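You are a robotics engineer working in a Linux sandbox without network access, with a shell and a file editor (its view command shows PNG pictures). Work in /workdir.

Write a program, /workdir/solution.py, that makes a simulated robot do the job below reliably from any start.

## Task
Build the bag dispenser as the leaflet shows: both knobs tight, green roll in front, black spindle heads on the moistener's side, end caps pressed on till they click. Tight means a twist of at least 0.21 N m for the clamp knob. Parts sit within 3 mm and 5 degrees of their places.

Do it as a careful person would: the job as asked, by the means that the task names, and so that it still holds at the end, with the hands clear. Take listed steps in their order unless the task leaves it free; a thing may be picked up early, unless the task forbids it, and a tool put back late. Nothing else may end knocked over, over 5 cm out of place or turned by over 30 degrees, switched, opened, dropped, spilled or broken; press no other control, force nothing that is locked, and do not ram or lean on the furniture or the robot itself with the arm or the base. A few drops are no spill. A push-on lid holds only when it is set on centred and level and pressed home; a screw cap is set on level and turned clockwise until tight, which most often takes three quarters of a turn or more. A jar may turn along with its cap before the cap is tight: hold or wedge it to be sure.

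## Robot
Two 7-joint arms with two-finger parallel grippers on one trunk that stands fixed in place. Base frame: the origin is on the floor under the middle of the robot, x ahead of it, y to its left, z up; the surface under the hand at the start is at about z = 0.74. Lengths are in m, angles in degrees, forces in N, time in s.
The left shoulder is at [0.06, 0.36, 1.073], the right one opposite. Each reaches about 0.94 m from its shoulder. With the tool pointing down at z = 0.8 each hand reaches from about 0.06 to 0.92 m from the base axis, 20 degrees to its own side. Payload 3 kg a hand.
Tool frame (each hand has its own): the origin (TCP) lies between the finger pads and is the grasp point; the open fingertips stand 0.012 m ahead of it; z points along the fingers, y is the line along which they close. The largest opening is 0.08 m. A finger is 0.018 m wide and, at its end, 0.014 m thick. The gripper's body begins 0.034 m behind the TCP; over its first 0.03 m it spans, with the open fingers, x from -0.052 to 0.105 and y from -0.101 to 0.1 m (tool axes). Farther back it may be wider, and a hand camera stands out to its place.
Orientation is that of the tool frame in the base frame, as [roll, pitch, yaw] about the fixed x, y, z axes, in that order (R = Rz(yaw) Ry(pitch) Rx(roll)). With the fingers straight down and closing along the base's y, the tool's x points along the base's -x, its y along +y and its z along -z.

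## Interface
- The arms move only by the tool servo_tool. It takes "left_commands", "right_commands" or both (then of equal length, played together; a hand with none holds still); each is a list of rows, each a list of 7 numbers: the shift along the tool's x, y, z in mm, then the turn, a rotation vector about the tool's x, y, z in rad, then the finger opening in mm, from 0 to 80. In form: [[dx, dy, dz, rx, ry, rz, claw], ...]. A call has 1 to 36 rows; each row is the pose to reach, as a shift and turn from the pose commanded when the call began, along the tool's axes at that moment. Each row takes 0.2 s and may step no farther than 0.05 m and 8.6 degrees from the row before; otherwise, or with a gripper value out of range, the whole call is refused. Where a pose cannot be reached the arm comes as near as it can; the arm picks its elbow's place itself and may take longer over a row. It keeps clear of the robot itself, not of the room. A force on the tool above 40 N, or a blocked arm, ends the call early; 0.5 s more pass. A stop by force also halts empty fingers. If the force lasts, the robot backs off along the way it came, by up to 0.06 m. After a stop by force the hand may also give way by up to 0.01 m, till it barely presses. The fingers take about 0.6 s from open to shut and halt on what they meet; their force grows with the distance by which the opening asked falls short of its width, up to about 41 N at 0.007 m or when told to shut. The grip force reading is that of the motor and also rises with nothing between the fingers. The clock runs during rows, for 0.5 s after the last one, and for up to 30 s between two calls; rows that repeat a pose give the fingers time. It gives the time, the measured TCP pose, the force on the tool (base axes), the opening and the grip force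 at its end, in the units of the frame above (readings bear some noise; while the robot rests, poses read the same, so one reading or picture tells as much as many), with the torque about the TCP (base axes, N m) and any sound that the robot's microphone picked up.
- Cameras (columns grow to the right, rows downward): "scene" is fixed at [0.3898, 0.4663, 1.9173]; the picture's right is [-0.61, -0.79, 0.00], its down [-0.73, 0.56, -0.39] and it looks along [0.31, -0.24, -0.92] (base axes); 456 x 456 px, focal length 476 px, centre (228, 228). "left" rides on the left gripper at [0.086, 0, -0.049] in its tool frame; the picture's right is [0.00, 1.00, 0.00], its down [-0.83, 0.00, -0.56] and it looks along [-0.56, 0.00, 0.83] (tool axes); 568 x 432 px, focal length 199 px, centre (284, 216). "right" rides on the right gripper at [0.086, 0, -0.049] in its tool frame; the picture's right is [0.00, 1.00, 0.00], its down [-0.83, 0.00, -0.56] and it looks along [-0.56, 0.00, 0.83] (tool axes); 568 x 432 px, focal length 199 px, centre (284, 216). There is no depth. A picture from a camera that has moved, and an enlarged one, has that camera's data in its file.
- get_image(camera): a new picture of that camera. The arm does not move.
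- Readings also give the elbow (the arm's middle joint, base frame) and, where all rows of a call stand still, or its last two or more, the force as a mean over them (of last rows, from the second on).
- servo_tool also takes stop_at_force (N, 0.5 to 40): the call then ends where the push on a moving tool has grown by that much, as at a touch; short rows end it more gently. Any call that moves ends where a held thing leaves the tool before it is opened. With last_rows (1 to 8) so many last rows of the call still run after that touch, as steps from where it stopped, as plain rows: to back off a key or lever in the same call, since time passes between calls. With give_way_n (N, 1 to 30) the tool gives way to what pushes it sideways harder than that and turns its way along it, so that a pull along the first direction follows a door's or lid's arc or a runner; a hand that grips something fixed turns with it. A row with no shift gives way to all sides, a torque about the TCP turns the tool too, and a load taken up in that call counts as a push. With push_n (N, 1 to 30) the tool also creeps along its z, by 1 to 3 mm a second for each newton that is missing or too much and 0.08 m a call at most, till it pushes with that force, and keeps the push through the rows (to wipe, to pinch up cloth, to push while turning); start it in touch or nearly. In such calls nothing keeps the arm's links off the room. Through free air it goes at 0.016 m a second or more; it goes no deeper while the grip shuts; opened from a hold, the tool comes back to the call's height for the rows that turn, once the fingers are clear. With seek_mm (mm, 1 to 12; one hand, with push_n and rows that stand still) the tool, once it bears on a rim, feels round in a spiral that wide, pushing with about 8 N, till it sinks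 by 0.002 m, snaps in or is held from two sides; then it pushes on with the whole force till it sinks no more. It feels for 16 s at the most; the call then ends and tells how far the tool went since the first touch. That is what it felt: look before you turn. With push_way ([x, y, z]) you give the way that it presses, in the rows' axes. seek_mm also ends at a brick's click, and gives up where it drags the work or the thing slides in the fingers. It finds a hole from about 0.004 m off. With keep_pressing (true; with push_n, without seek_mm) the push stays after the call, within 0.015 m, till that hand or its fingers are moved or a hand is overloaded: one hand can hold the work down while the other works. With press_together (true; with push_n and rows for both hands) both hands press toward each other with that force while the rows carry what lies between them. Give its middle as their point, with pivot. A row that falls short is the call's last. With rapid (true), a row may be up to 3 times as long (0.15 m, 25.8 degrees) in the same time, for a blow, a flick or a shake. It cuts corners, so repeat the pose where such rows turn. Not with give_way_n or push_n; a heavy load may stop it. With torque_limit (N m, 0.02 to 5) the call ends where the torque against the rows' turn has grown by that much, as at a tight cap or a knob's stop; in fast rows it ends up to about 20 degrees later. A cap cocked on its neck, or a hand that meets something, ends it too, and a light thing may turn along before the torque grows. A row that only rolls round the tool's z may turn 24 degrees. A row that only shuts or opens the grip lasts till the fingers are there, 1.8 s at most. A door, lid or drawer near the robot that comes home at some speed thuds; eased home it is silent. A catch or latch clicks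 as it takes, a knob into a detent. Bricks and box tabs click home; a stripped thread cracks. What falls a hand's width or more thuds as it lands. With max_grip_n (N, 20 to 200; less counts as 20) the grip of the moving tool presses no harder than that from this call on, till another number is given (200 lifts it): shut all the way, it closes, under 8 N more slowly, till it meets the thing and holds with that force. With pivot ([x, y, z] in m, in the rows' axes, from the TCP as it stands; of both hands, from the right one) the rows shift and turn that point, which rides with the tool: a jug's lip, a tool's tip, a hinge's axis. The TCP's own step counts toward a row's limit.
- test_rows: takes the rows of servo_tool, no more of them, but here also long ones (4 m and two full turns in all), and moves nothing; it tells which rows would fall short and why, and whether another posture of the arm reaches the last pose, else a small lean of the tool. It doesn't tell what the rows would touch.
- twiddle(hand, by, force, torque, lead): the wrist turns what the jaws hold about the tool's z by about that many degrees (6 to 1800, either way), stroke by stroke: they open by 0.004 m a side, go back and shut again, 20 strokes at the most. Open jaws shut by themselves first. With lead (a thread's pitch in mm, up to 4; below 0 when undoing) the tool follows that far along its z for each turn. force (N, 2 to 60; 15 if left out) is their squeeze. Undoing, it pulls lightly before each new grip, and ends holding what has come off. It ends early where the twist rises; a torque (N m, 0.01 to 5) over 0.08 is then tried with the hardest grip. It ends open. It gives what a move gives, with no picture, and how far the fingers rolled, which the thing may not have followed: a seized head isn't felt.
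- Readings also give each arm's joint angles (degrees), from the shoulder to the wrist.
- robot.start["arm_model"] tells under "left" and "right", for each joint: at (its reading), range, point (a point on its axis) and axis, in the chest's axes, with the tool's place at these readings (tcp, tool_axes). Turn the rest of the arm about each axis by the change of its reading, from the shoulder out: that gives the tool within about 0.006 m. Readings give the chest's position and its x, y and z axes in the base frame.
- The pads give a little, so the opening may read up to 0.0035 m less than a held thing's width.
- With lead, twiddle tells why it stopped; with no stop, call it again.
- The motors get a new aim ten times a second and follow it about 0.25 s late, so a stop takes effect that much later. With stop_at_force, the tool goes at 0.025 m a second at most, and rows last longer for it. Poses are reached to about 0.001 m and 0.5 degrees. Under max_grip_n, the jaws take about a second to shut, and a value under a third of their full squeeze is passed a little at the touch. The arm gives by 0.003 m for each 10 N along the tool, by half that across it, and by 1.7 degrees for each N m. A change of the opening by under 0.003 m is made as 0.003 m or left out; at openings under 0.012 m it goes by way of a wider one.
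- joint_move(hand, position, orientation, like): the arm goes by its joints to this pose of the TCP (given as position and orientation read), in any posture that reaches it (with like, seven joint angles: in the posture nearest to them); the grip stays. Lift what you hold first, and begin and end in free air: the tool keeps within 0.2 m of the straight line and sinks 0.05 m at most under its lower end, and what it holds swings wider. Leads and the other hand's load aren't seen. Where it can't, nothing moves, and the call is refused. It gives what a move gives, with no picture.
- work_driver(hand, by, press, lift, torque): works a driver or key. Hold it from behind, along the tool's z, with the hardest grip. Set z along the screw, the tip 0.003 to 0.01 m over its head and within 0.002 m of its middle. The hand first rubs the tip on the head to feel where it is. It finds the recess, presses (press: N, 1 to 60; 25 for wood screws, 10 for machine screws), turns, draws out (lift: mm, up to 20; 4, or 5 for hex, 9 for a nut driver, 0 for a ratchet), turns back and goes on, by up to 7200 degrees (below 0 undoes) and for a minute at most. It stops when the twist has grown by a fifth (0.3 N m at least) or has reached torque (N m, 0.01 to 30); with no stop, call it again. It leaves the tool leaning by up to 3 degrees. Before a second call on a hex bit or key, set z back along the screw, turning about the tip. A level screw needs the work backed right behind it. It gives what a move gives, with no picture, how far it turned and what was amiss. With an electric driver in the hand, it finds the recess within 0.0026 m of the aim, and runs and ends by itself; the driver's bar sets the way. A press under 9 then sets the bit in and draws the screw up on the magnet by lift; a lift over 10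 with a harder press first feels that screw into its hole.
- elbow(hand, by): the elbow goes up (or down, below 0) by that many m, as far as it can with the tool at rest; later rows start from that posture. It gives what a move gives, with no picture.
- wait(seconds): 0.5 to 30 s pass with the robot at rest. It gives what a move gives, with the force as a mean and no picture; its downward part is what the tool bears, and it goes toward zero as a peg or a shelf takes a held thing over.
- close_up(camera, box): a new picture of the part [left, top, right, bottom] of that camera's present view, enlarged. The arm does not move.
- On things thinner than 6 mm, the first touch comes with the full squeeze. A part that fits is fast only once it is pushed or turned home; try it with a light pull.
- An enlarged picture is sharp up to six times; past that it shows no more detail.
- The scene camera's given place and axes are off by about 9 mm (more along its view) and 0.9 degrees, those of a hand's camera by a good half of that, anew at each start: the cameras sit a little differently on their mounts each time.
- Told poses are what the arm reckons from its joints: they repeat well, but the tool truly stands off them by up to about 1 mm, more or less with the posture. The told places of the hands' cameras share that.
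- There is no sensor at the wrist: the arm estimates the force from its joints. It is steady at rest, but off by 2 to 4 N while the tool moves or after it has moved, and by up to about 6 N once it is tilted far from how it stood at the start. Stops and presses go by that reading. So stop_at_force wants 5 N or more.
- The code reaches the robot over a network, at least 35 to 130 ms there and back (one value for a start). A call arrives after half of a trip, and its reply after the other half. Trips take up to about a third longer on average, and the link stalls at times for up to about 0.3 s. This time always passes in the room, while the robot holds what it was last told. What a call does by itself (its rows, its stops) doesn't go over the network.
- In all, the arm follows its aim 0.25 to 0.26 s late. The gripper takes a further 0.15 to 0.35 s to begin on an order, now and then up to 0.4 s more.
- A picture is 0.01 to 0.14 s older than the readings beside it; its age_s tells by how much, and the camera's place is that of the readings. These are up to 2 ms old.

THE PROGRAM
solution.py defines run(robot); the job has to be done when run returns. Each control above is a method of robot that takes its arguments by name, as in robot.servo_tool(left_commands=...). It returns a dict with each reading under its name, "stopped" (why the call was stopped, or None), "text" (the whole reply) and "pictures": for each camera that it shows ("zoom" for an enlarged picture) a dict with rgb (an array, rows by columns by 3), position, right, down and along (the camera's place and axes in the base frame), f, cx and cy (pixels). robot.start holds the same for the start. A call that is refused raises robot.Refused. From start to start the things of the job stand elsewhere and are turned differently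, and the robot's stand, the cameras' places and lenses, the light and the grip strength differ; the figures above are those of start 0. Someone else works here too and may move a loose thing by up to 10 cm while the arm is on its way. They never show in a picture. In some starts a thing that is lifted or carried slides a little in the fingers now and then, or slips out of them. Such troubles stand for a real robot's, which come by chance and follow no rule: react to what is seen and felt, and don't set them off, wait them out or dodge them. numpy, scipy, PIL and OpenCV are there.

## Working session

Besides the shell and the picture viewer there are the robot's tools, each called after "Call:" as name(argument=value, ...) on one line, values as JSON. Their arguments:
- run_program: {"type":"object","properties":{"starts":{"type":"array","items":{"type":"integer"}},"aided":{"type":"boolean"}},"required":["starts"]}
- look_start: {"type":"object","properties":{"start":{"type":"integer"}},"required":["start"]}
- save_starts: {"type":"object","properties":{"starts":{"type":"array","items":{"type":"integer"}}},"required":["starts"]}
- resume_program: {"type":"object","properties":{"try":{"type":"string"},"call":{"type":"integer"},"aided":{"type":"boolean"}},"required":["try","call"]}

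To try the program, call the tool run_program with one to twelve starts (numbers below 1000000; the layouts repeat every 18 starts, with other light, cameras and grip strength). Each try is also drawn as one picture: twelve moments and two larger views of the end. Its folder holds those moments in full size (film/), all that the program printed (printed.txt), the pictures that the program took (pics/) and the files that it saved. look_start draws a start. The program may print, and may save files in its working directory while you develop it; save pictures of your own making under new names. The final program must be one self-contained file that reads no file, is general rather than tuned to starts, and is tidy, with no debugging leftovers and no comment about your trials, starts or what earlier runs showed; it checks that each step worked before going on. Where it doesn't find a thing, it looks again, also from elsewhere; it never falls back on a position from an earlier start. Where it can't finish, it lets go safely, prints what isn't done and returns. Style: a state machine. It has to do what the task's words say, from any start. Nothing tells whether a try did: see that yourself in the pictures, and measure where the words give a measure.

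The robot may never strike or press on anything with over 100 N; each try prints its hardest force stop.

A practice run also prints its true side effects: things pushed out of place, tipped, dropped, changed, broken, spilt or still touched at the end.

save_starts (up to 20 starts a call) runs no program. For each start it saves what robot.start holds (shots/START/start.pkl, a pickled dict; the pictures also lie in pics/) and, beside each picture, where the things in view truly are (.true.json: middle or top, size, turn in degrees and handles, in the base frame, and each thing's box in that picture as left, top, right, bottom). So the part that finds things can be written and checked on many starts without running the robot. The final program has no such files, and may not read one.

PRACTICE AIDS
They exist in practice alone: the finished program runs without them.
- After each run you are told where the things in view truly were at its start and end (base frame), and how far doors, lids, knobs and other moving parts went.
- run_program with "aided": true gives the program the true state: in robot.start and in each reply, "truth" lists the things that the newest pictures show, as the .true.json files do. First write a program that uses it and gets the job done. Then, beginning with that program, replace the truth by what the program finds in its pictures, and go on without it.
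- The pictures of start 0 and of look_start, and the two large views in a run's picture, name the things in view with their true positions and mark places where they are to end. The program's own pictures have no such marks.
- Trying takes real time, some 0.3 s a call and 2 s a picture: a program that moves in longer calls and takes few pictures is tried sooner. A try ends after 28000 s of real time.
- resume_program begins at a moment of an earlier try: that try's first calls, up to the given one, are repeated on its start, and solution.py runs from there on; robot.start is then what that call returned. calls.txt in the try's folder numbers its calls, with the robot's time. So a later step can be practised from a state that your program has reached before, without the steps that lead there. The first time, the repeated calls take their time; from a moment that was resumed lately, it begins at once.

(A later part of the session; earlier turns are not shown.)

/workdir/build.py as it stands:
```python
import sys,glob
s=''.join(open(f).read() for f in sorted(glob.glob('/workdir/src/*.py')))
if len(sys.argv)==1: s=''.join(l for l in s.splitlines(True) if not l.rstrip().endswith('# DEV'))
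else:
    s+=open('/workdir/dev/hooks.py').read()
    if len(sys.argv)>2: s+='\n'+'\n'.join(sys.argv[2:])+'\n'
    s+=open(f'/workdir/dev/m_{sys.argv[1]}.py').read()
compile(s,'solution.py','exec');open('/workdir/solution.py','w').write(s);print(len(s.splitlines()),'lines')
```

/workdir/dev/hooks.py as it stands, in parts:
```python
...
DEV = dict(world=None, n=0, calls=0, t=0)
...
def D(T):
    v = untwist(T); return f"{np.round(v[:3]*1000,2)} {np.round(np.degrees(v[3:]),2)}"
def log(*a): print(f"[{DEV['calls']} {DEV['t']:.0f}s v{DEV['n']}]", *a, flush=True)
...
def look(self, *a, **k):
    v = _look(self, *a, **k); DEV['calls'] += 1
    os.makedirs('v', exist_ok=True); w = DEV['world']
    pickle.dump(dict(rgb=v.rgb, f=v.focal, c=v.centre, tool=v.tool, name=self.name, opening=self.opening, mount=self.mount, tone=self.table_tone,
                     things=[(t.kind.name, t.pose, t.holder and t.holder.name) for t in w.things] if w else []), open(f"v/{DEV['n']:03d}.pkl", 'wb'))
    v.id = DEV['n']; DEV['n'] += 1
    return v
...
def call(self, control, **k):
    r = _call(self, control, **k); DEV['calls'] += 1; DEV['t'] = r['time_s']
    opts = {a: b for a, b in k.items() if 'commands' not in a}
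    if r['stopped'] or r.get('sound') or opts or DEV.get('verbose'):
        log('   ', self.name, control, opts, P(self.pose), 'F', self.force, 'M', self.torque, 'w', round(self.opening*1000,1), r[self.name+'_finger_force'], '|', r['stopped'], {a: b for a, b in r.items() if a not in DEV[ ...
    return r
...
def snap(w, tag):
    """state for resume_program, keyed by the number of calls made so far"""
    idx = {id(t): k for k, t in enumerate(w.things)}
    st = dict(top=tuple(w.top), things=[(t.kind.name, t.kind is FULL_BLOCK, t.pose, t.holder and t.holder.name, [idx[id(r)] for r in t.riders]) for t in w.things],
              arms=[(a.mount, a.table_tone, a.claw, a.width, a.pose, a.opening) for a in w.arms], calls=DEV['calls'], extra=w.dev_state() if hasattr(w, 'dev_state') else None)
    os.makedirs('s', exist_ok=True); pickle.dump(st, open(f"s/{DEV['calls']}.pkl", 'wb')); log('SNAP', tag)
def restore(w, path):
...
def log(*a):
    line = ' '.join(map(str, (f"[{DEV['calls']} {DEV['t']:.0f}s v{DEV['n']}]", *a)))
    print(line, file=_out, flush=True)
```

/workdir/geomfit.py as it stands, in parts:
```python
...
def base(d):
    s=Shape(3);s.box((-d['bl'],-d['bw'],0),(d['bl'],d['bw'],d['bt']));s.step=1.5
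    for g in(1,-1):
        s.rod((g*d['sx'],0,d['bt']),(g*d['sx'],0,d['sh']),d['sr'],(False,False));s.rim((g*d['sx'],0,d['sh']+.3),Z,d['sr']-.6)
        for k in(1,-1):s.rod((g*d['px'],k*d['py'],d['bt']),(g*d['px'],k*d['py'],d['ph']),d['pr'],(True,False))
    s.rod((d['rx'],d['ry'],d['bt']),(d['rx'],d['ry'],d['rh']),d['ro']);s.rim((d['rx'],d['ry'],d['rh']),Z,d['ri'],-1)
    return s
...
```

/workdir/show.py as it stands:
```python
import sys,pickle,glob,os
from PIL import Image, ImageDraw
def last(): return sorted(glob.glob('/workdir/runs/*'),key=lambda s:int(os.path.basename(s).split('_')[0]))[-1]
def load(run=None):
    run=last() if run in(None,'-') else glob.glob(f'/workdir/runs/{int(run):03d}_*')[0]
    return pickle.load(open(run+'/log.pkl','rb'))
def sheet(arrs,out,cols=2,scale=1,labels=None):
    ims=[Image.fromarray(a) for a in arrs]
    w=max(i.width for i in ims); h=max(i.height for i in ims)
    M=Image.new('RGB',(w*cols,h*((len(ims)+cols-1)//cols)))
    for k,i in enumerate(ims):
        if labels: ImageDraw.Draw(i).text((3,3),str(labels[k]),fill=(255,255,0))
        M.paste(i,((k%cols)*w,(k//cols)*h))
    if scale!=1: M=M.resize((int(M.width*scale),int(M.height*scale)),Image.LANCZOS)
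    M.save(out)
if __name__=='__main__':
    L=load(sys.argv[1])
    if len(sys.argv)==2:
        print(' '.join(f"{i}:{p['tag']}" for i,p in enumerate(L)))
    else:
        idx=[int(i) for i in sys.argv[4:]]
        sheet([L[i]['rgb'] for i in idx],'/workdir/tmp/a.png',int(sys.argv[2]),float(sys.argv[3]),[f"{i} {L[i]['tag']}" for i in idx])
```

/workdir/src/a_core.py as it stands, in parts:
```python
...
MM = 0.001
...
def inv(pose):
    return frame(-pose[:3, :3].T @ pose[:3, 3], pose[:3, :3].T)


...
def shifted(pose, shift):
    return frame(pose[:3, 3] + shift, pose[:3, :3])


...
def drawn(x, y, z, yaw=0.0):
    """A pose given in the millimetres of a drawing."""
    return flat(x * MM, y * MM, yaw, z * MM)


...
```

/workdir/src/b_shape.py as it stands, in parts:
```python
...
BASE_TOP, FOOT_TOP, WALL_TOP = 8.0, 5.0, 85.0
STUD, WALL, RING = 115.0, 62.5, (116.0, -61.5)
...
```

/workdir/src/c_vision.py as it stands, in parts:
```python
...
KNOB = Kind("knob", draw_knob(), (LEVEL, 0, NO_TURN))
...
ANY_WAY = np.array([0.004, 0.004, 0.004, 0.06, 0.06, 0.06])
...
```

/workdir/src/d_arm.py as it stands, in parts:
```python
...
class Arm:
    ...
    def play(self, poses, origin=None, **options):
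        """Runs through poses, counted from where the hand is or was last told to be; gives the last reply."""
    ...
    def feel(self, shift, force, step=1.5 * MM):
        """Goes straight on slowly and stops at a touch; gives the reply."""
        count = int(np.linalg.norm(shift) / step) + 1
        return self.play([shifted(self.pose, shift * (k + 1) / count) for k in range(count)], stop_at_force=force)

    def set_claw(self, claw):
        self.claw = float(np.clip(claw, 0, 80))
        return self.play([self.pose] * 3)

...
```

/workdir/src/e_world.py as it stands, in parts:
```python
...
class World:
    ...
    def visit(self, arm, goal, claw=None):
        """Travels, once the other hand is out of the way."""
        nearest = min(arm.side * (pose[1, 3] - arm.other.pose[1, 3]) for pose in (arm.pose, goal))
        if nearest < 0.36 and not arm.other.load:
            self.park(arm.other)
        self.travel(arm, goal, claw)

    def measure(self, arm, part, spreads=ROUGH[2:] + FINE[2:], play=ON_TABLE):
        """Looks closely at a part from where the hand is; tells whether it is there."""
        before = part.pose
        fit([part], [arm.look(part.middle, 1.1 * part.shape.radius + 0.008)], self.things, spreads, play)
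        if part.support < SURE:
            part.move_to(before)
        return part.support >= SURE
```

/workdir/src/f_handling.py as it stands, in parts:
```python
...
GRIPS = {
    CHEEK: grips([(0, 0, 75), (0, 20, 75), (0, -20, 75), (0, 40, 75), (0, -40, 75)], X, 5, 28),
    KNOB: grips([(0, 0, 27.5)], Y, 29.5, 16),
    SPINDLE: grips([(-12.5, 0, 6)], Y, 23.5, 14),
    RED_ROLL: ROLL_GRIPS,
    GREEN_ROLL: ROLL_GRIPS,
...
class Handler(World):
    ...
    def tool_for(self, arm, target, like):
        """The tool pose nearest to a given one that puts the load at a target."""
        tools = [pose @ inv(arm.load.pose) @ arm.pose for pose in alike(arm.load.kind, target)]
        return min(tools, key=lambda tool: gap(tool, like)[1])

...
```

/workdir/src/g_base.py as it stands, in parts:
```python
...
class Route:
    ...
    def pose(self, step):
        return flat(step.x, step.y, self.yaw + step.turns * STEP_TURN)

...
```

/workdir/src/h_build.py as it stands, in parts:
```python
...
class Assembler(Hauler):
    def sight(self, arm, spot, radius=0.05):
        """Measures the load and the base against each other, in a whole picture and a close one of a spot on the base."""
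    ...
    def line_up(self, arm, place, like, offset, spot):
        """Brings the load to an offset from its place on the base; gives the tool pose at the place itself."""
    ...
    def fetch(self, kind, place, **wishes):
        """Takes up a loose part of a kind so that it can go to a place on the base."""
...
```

View /workdir/tmp/a.png

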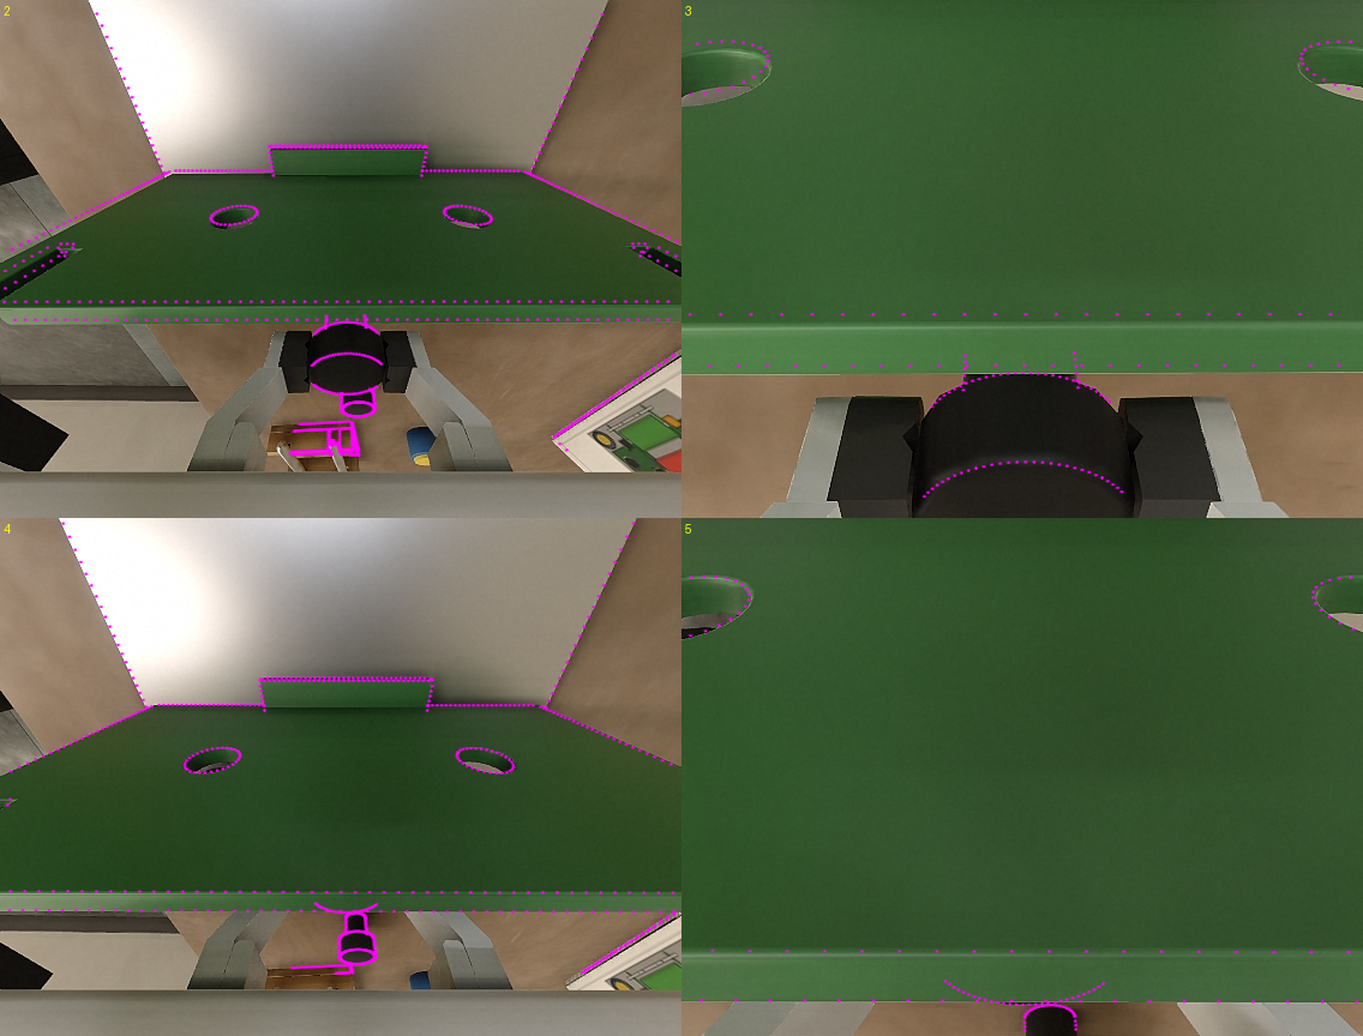

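```bash
cd /workdir && sed -i 's/KNOB: grips(\[(0, 0, 27.5)\], Y, 29.5, 16)/KNOB: grips([(0, 0, 30)], Y, 29.5, 16)/' src/f_handling.py && cat > dev/m_x.py <<'E'
def run(robot):
    w = Assembler(robot); restore(w, '/workdir/runs/019_start25/s/84.pkl')
    side = 1
    place = drawn(side * STUD, 0, BASE_TOP + FOOT_TOP)
    def swings(arm, tool):
        return tool[:3, 0] @ w.base.pose[:3, 0] * side > 0.98
    knob, plan = w.fetch(KNOB, place @ drawn(0, 0, 10), needs=swings, options=[g for g in GRIPS[KNOB] if g.pose[2, 2] < -0.999])
    arm = plan.arm
    w.visit(arm, shifted(w.tool_for(arm, w.base.pose @ place, plan.place), 0.033 * Z))
    tool = w.line_up(arm, place, plan.place, 0.018 * Z, np.array([side * STUD, 0, 25]) * MM)
    snap(w, 'over')
    arm.feel(-0.011 * Z, 6, 1 * MM)
    log('contact', (arm.pose[:3, 3] - tool[:3, 3]) / MM)
    w.sight(arm, np.array([side * STUD, 0, 25]) * MM)
    log('knob', D(inv(w.base.pose @ place) @ knob.pose)); snap(w, 'on')
    arm.set_claw(40); knob.holder = arm.load = None
    w.measure(arm, knob, play=ANY_WAY * (1,1,2,1,1,1)); log('knob', D(inv(w.base.pose @ place) @ knob.pose)); snap(w, 'free')
    arm.look(knob.middle, 0.04)
E
python3 build.py x
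```

```text
1485 lines
```

Call:
resume_program(try="019_start25", call=84)

```text
start 25: the program ran to its end; ended at 178 s after 28 calls; force stops 0; side effects: none; picture: runs/021_start25/film.png
truly, at the start (base frame, m): dispenser base middle [0.731, 0.119, 0.754], turned -99.0 degrees; dispenser cheek middle [0.877, -0.107, 0.782], turned 89.0 degrees; dispenser cheek middle [0.967, 0.295, 0.782], turned -22.0 degrees; green produce roll middle [0.636, 0.418, 0.765], turned 166.0 degrees; roll spindle middle [0.653, -0.325, 0.766], turned -169.0 degrees; red produce roll middle [0.717, 0.428, 0.765], turned 179.0 degrees; roll spindle middle [0.712, -0.316, 0.766], turned -169.0 degrees; tongue bar middle [0.837, 0.518, 0.771], turned -118.0 degrees; notice plate middle [0.886, 0.491, 0.785], turned -118.0 degrees; finger moistener middle [0.819, -0.279, 0.756], turned 111.0 degrees; clamp knob middle [0.636, -0.134, 0.755], turned -101.0 degrees; clamp knob middle [0.723, -0.137, 0.755], turned -73.0 degrees; end cap middle [0.722, 0.574, 0.751], turned 158.0 degrees; end cap middle [0.595, 0.508, 0.751], turned 159.0 degrees; spindle rest middle [0.681, -0.308, 0.754], turned -82.0 degrees; plate block middle [0.862, 0.504, 0.75], turned -118.0 degrees
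truly, at the end (base frame, m):
```

```bash
cd /workdir && d=$(ls -d runs/* | tail -1); cut -c1-250 $d/log.txt; n=$(ls $d/v | wc -l); python3 off.py - 2 1 $((n-6)) $((n-5)) $((n-3)) $((n-1))
```

```text
[84 0s v0] fetch knob right [ 723.6 -137.2  770. ] [-180.    0. -120.] [708.1   6.7 793. ] [-180.     0.   -88.8]
[86 154s v1]    measure right knob  0.55 [-0.07  0.33  0.  ] [ 0.  0. -0.]
[93 162s v2]    measure right knob held 0.64 [ 0.27  0.75 -0.24] [ 1.37 -0.69  0.  ]
[96 165s v4]    sight base 0.54 [-0.14 -0.89  0.29] [ 0.12 -0.02  0.36] knob 0.63 [0.07 0.06 0.09] [ 0.28 -0.21  0.  ]
[102 169s v6]    sight base 0.54 [ 0.27 -0.05  0.21] [ 0.08 -0.03  0.06] knob 0.67 [ 0.11  0.34 -0.34] [-0.02  0.07  0.  ]
[106 174s v6] SNAP over
[107 176s v6]     right servo_tool {'stop_at_force': 6} [708.7   5.9 798.5] [-179.8   -1.4  -87.9] F [-0.4 -0.1 -0.7] M [-0.11 -0.08 -0.02] w 28.2 40.0 | stopped in row 9 (right hand): the force on the tool changed by as much as was asked; the comman
[107 176s v6] contact [ 0.39 -0.69 14.44]
[109 176s v8]    sight base 0.54 [-0.12 -0.13  0.29] [ 0.07 -0.03  0.02] knob 0.68 [ 0.01 -0.01 -0.  ] [-0.03 -0.02 -0.  ]
[109 176s v8] knob [ 0.75  0.51 14.35] [  0.2    0.   120.09]
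[109 176s v8] SNAP on
[111 178s v9]    measure right knob  0.0 [0. 0. 0.] [0. 0. 0.]
[111 178s v9] knob [ 0.75  0.51 14.35] [  0.2    0.   120.09]
[111 178s v9] SNAP free
```

View /workdir/tmp/a.png

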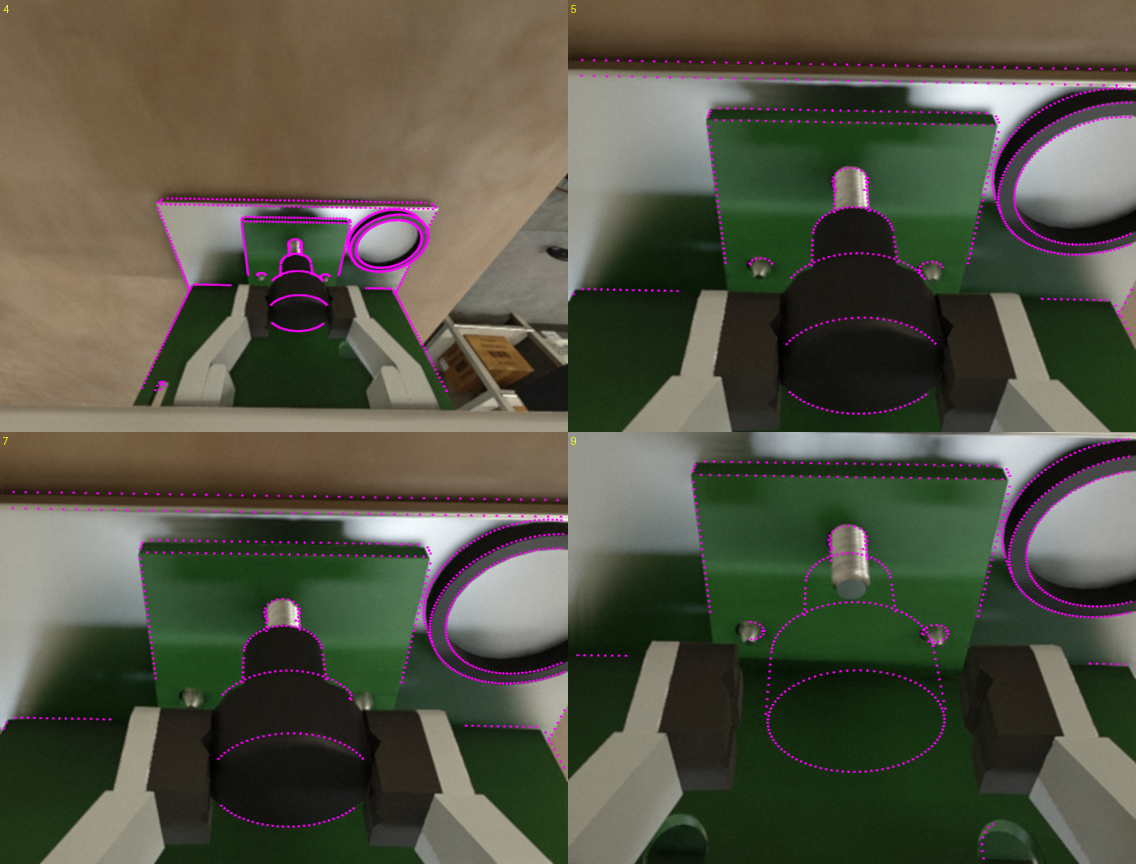

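```bash
cd /workdir && cat > dev/m_x.py <<'E'
def run(robot):
    w = Assembler(robot); restore(w, '/workdir/runs/021_start25/s/109.pkl')
    side = 1; DEV['verbose'] = 1
    place = drawn(side * STUD, 0, BASE_TOP + FOOT_TOP); arm = w.right; knob = arm.load
    def st():
        w.sight(arm, np.array([side * STUD, 0, 25]) * MM); log('knob', D(inv(w.base.pose @ place) @ knob.pose))
    arm.play([arm.pose] * 10, push_n=6); st()
    arm.play([arm.pose @ drawn(0, 0, 0, a) for a in (-5, -10, -15, -15, -10, -5, 0, 5, 10, 15, 15)], push_n=6); st()
    arm.play([arm.pose] * 4, push_n=10, seek_mm=2); st()
E
python3 build.py x
```

```text
1476 lines
```

Call:
resume_program(try="021_start25", call=25)

```text
start 25: the program crashed; ended at 73 s after 3 calls; force stops 0; side effects: none; picture: runs/022_start25/film.png
truly, at the start (base frame, m): dispenser base middle [0.731, 0.119, 0.754], turned -99.0 degrees; dispenser cheek middle [0.877, -0.107, 0.782], turned 89.0 degrees; dispenser cheek middle [0.967, 0.295, 0.782], turned -22.0 degrees; green produce roll middle [0.636, 0.418, 0.765], turned 166.0 degrees; roll spindle middle [0.653, -0.325, 0.766], turned -169.0 degrees; red produce roll middle [0.717, 0.428, 0.765], turned 179.0 degrees; roll spindle middle [0.712, -0.316, 0.766], turned -169.0 degrees; tongue bar middle [0.837, 0.518, 0.771], turned -118.0 degrees; notice plate middle [0.886, 0.491, 0.785], turned -118.0 degrees; finger moistener middle [0.819, -0.279, 0.756], turned 111.0 degrees; clamp knob middle [0.636, -0.134, 0.755], turned -101.0 degrees; clamp knob middle [0.723, -0.137, 0.755], turned -73.0 degrees; end cap middle [0.722, 0.574, 0.751], turned 158.0 degrees; end cap middle [0.595, 0.508, 0.751], turned 159.0 degrees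; spindle rest middle [0.681, -0.308, 0.754], turned -82.0 degrees; plate block middle [0.862, 0.504, 0.75], turned -118.0 degrees
truly, at the end (base frame, m): dispenser base middle [0.705, 0.122, 0.754], turned -89.0 degrees; dispenser cheek middle [0.877, -0.107, 0.782], turned 89.0 degrees; dispenser cheek middle [0.967, 0.295, 0.782], turned -22.0 degrees; green produce roll middle [0.636, 0.418, 0.765], turned 166.0 degrees; roll spindle middle [0.653, -0.325, 0.766], turned -169.0 degrees; red produce roll middle [0.717, 0.428, 0.765], turned 179.0 degrees; roll spindle middle [0.712, -0.316, 0.766], turned -169.0 degrees; tongue bar middle [0.837, 0.518, 0.771], turned -118.0 degrees; notice plate middle [0.886, 0.491, 0.785], turned -118.0 degrees; finger moistener middle [0.819, -0.279, 0.756], turned 111.0 degrees; clamp knob middle [0.636, -0.134, 0.755], turned -101.0 degrees; clamp knob middle [0.723, -0.137, 0.755], turned -73.0 degrees; end cap middle [0.722, 0.574, 0.751], turned 158.0 degrees; end cap middle [0.595, 0.508, 0.751], turned 159.0 degrees; plate block middle [0.862, 0.504, 0.75], turned -118.0 degrees; bread bag roll middle [0.674, -0.637, 0.762], turned 0.0 degrees
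Traceback (most recent call last):
  File "solution.py", line 1474, in run
    arm.play([arm.pose] * 10, push_n=6); st()
                                         ~~^^
  File "solution.py", line 1473, in st
    w.sight(arm, np.array([side * STUD, 0, 25]) * MM); log('knob', D(inv(w.base.pose @ place) @ knob.pose))
    ~~~~~~~^^^^^^^^^^^^^^^^^^^^^^^^^^^^^^^^^^^^^^^^^^
  File "solution.py", line 1348, in sight
    raise Lost(part)
<run_path>.Lost: the knob is not where it was thought to be
```

```bash
cd /workdir && d=$(ls -d runs/* | tail -1); cut -c1-450 $d/log.txt; tail -8 runs/021_start25/calls.txt | cut -c1-150; head -3 runs/021_start25/calls.txt | cut -c1-150
```

```text
[110 73s v0]     right servo_tool {'push_n': 6} [ 481.1 -520.3 1016.7] [-180.    -0.2 -179.8] F [-0.8  0.4  2.2] M [-0.07 -0.08 -0.13] w 0.0 31.5 | None {'left_mean force': [-0.3, 1.52, -2.58], 'right_mean force': [-0.94, 0.53, 1.23]}
[112 73s v2]    sight base 0.71 [ 0.66  1.08 -0.28] [-0.09  0.   -0.62] knob 0.00 [-0.06 -0.09 -0.27] [ 0.17 -0.1   0.  ]
105 172.7 s servo_tool
106 173.7 s servo_tool
107 176.0 s servo_tool
108 176.0 s get_image
109 176.1 s close_up
110 178.1 s servo_tool
111 178.1 s close_up
112 178.2 s close_up
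1 2.6 s servo_tool
2 5.7 s servo_tool
3 5.8 s get_image
```

Call:
resume_program(try="021_start25", call=109)

```text
start 25: the program ran to its end; ended at 188 s after 9 calls; force stops 0; side effects: disp knob1 is still touched; picture: runs/023_start25/film.png
truly, at the start (base frame, m): dispenser base middle [0.731, 0.119, 0.754], turned -99.0 degrees; dispenser cheek middle [0.877, -0.107, 0.782], turned 89.0 degrees; dispenser cheek middle [0.967, 0.295, 0.782], turned -22.0 degrees; green produce roll middle [0.636, 0.418, 0.765], turned 166.0 degrees; roll spindle middle [0.653, -0.325, 0.766], turned -169.0 degrees; red produce roll middle [0.717, 0.428, 0.765], turned 179.0 degrees; roll spindle middle [0.712, -0.316, 0.766], turned -169.0 degrees; tongue bar middle [0.837, 0.518, 0.771], turned -118.0 degrees; notice plate middle [0.886, 0.491, 0.785], turned -118.0 degrees; finger moistener middle [0.819, -0.279, 0.756], turned 111.0 degrees; clamp knob middle [0.636, -0.134, 0.755], turned -101.0 degrees; clamp knob middle [0.723, -0.137, 0.755], turned -73.0 degrees; end cap middle [0.722, 0.574, 0.751], turned 158.0 degrees; end cap middle [0.595, 0.508, 0.751], turned 159.0 degrees; spindle rest middle [0.681, -0.308, 0.754], turned -82.0 degrees; plate block middle [0.862, 0.504, 0.75], turned -118.0 degrees
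truly, at the end (base frame, m): dispenser base middle [0.705, 0.121, 0.754], turned -89.0 degrees; dispenser cheek middle [0.703, 0.213, 0.79], turned 91.0 degrees; dispenser cheek middle [0.707, 0.031, 0.79], turned -89.0 degrees; green produce roll middle [0.636, 0.418, 0.765], turned 166.0 degrees; roll spindle middle [0.653, -0.325, 0.766], turned -169.0 degrees; red produce roll middle [0.717, 0.428, 0.765], turned 179.0 degrees; roll spindle middle [0.712, -0.316, 0.766], turned -169.0 degrees; tongue bar middle [0.837, 0.518, 0.771], turned -118.0 degrees; notice plate middle [0.886, 0.491, 0.785], turned -118.0 degrees; finger moistener middle [0.819, -0.279, 0.756], turned 111.0 degrees; clamp knob middle [0.708, 0.006, 0.776], turned -57.0 degrees; end cap middle [0.722, 0.574, 0.751], turned 158.0 degrees; end cap middle [0.595, 0.508, 0.751], turned 159.0 degrees; spindle rest middle [0.681, -0.308, 0.754], turned -82.0 degrees; leaflet middle [1.1, -0.082, 0.873], turned -91.0 degrees
```

```bash
cd /workdir && sed -i "s/and 'stopped in' not in a/and 'stopped in' not in a and 'mean force' not in a/" dev/hooks.py; d=$(ls -d runs/* | tail -1); cut -c1-450 $d/log.txt
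```

```text
[110 179s v0]     right servo_tool {'push_n': 6} [709.2   6.1 798.4] [-179.7   -1.3  -87.9] F [-1.7 -0.9  5.9] M [-0.12  0.   -0.01] w 28.2 39.7 | None {'left_mean force': [0.81, 1.01, -0.81], 'right_mean force': [-2.03, -1.02, 5.45]}
[112 179s v2]    sight base 0.54 [ 0.13 -0.01  0.23] [ 0.08 -0.01 -0.03] knob 0.67 [-0.04 -0.01  0.03] [0.01 0.02 0.  ]
[112 179s v2] knob [ 0.4   1.12 14.37] [  0.33  -0.02 120.12]
[113 182s v2]     right servo_tool {'push_n': 6} [708.4   7.  793.1] [-179.2   -1.5 -102.9] F [-1.4  1.4  0.5] M [-0.04  0.12 -0.13] w 28.2 39.8 | None {}
[115 182s v4]    sight base 0.60 [-0.21  0.24  0.07] [ 0.09 -0.04  0.03] knob 0.73 [ 0.01 -0.02  0.08] [ 0.01 -0.06  0.  ]
[115 182s v4] knob [-0.16  0.32  9.26] [  0.37  -0.69 105.1 ]
[116 188s v4]     right servo_tool {'push_n': 10, 'seek_mm': 2} [707.8   6.9 791. ] [-179.3   -1.3 -103. ] F [-1.3  0.2  0.7] M [-0.07  0.07 -0.09] w 28.2 40.0 | stopped in row 4 (right hand): it sank and bears again, or is held from two sides; the commanded pose is now the measured one {'left_mean force': [1.12, 1.42, -0.79], 'right_mean force': [-1.45, 0.35, 8.24], 'the right tool went since the first touch': [0.0, 0.0, 0.0]}
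[118 188s v6]    sight base 0.59 [-0.03 -0.27  0.24] [ 0.07 -0.04 -0.14] knob 0.73 [ 0.13  0.69 -0.22] [ 0.97 -0.39  0.  ]
[118 188s v6] knob [-0.87  0.18  6.76] [  1.6    0.1  105.14]
```

```bash
cd /workdir; ls; ls runs; wc -l src/*.py dev/*.py
```

```text
build.py
cs.py
dev
devlib.py
exp1.py
exp2.py
exp3.py
exp4.py
exp5.py
g1.py
g2.py
g3.py
geomfit.py
mont.py
off.py
old
pics
pl.py
runs
shots
show.py
solution.py
src
start0
t1.py
t2.py
t3.py
t4.py
t5.py
tmp
002_start0
003_start7
005_start7
006_start7
007_start7
008_start0
009_start0
010_start10
011_start0
012_start0
012_start15
013_start0
013_start15
014_start0
015_start0
016_start0
017_start0
017_start1
017_start15
018_start20
018_start21
018_start22
018_start23
018_start24
018_start26
018_start27
018_start29
018_start30
018_start31
018_start32
018_start34
019_start25
020_start25
021_start25
022_start25
023_start25
   94 src/a_core.py
  296 src/b_shape.py
  337 src/c_vision.py
  137 src/d_arm.py
  111 src/e_world.py
  176 src/f_handling.py
  178 src/g_base.py
   69 src/h_build.py
   69 dev/hooks.py
    5 dev/m_base.py
    3 dev/m_survey.py
    2 dev/m_tour.py
    9 dev/m_x.py
 1486 total
```

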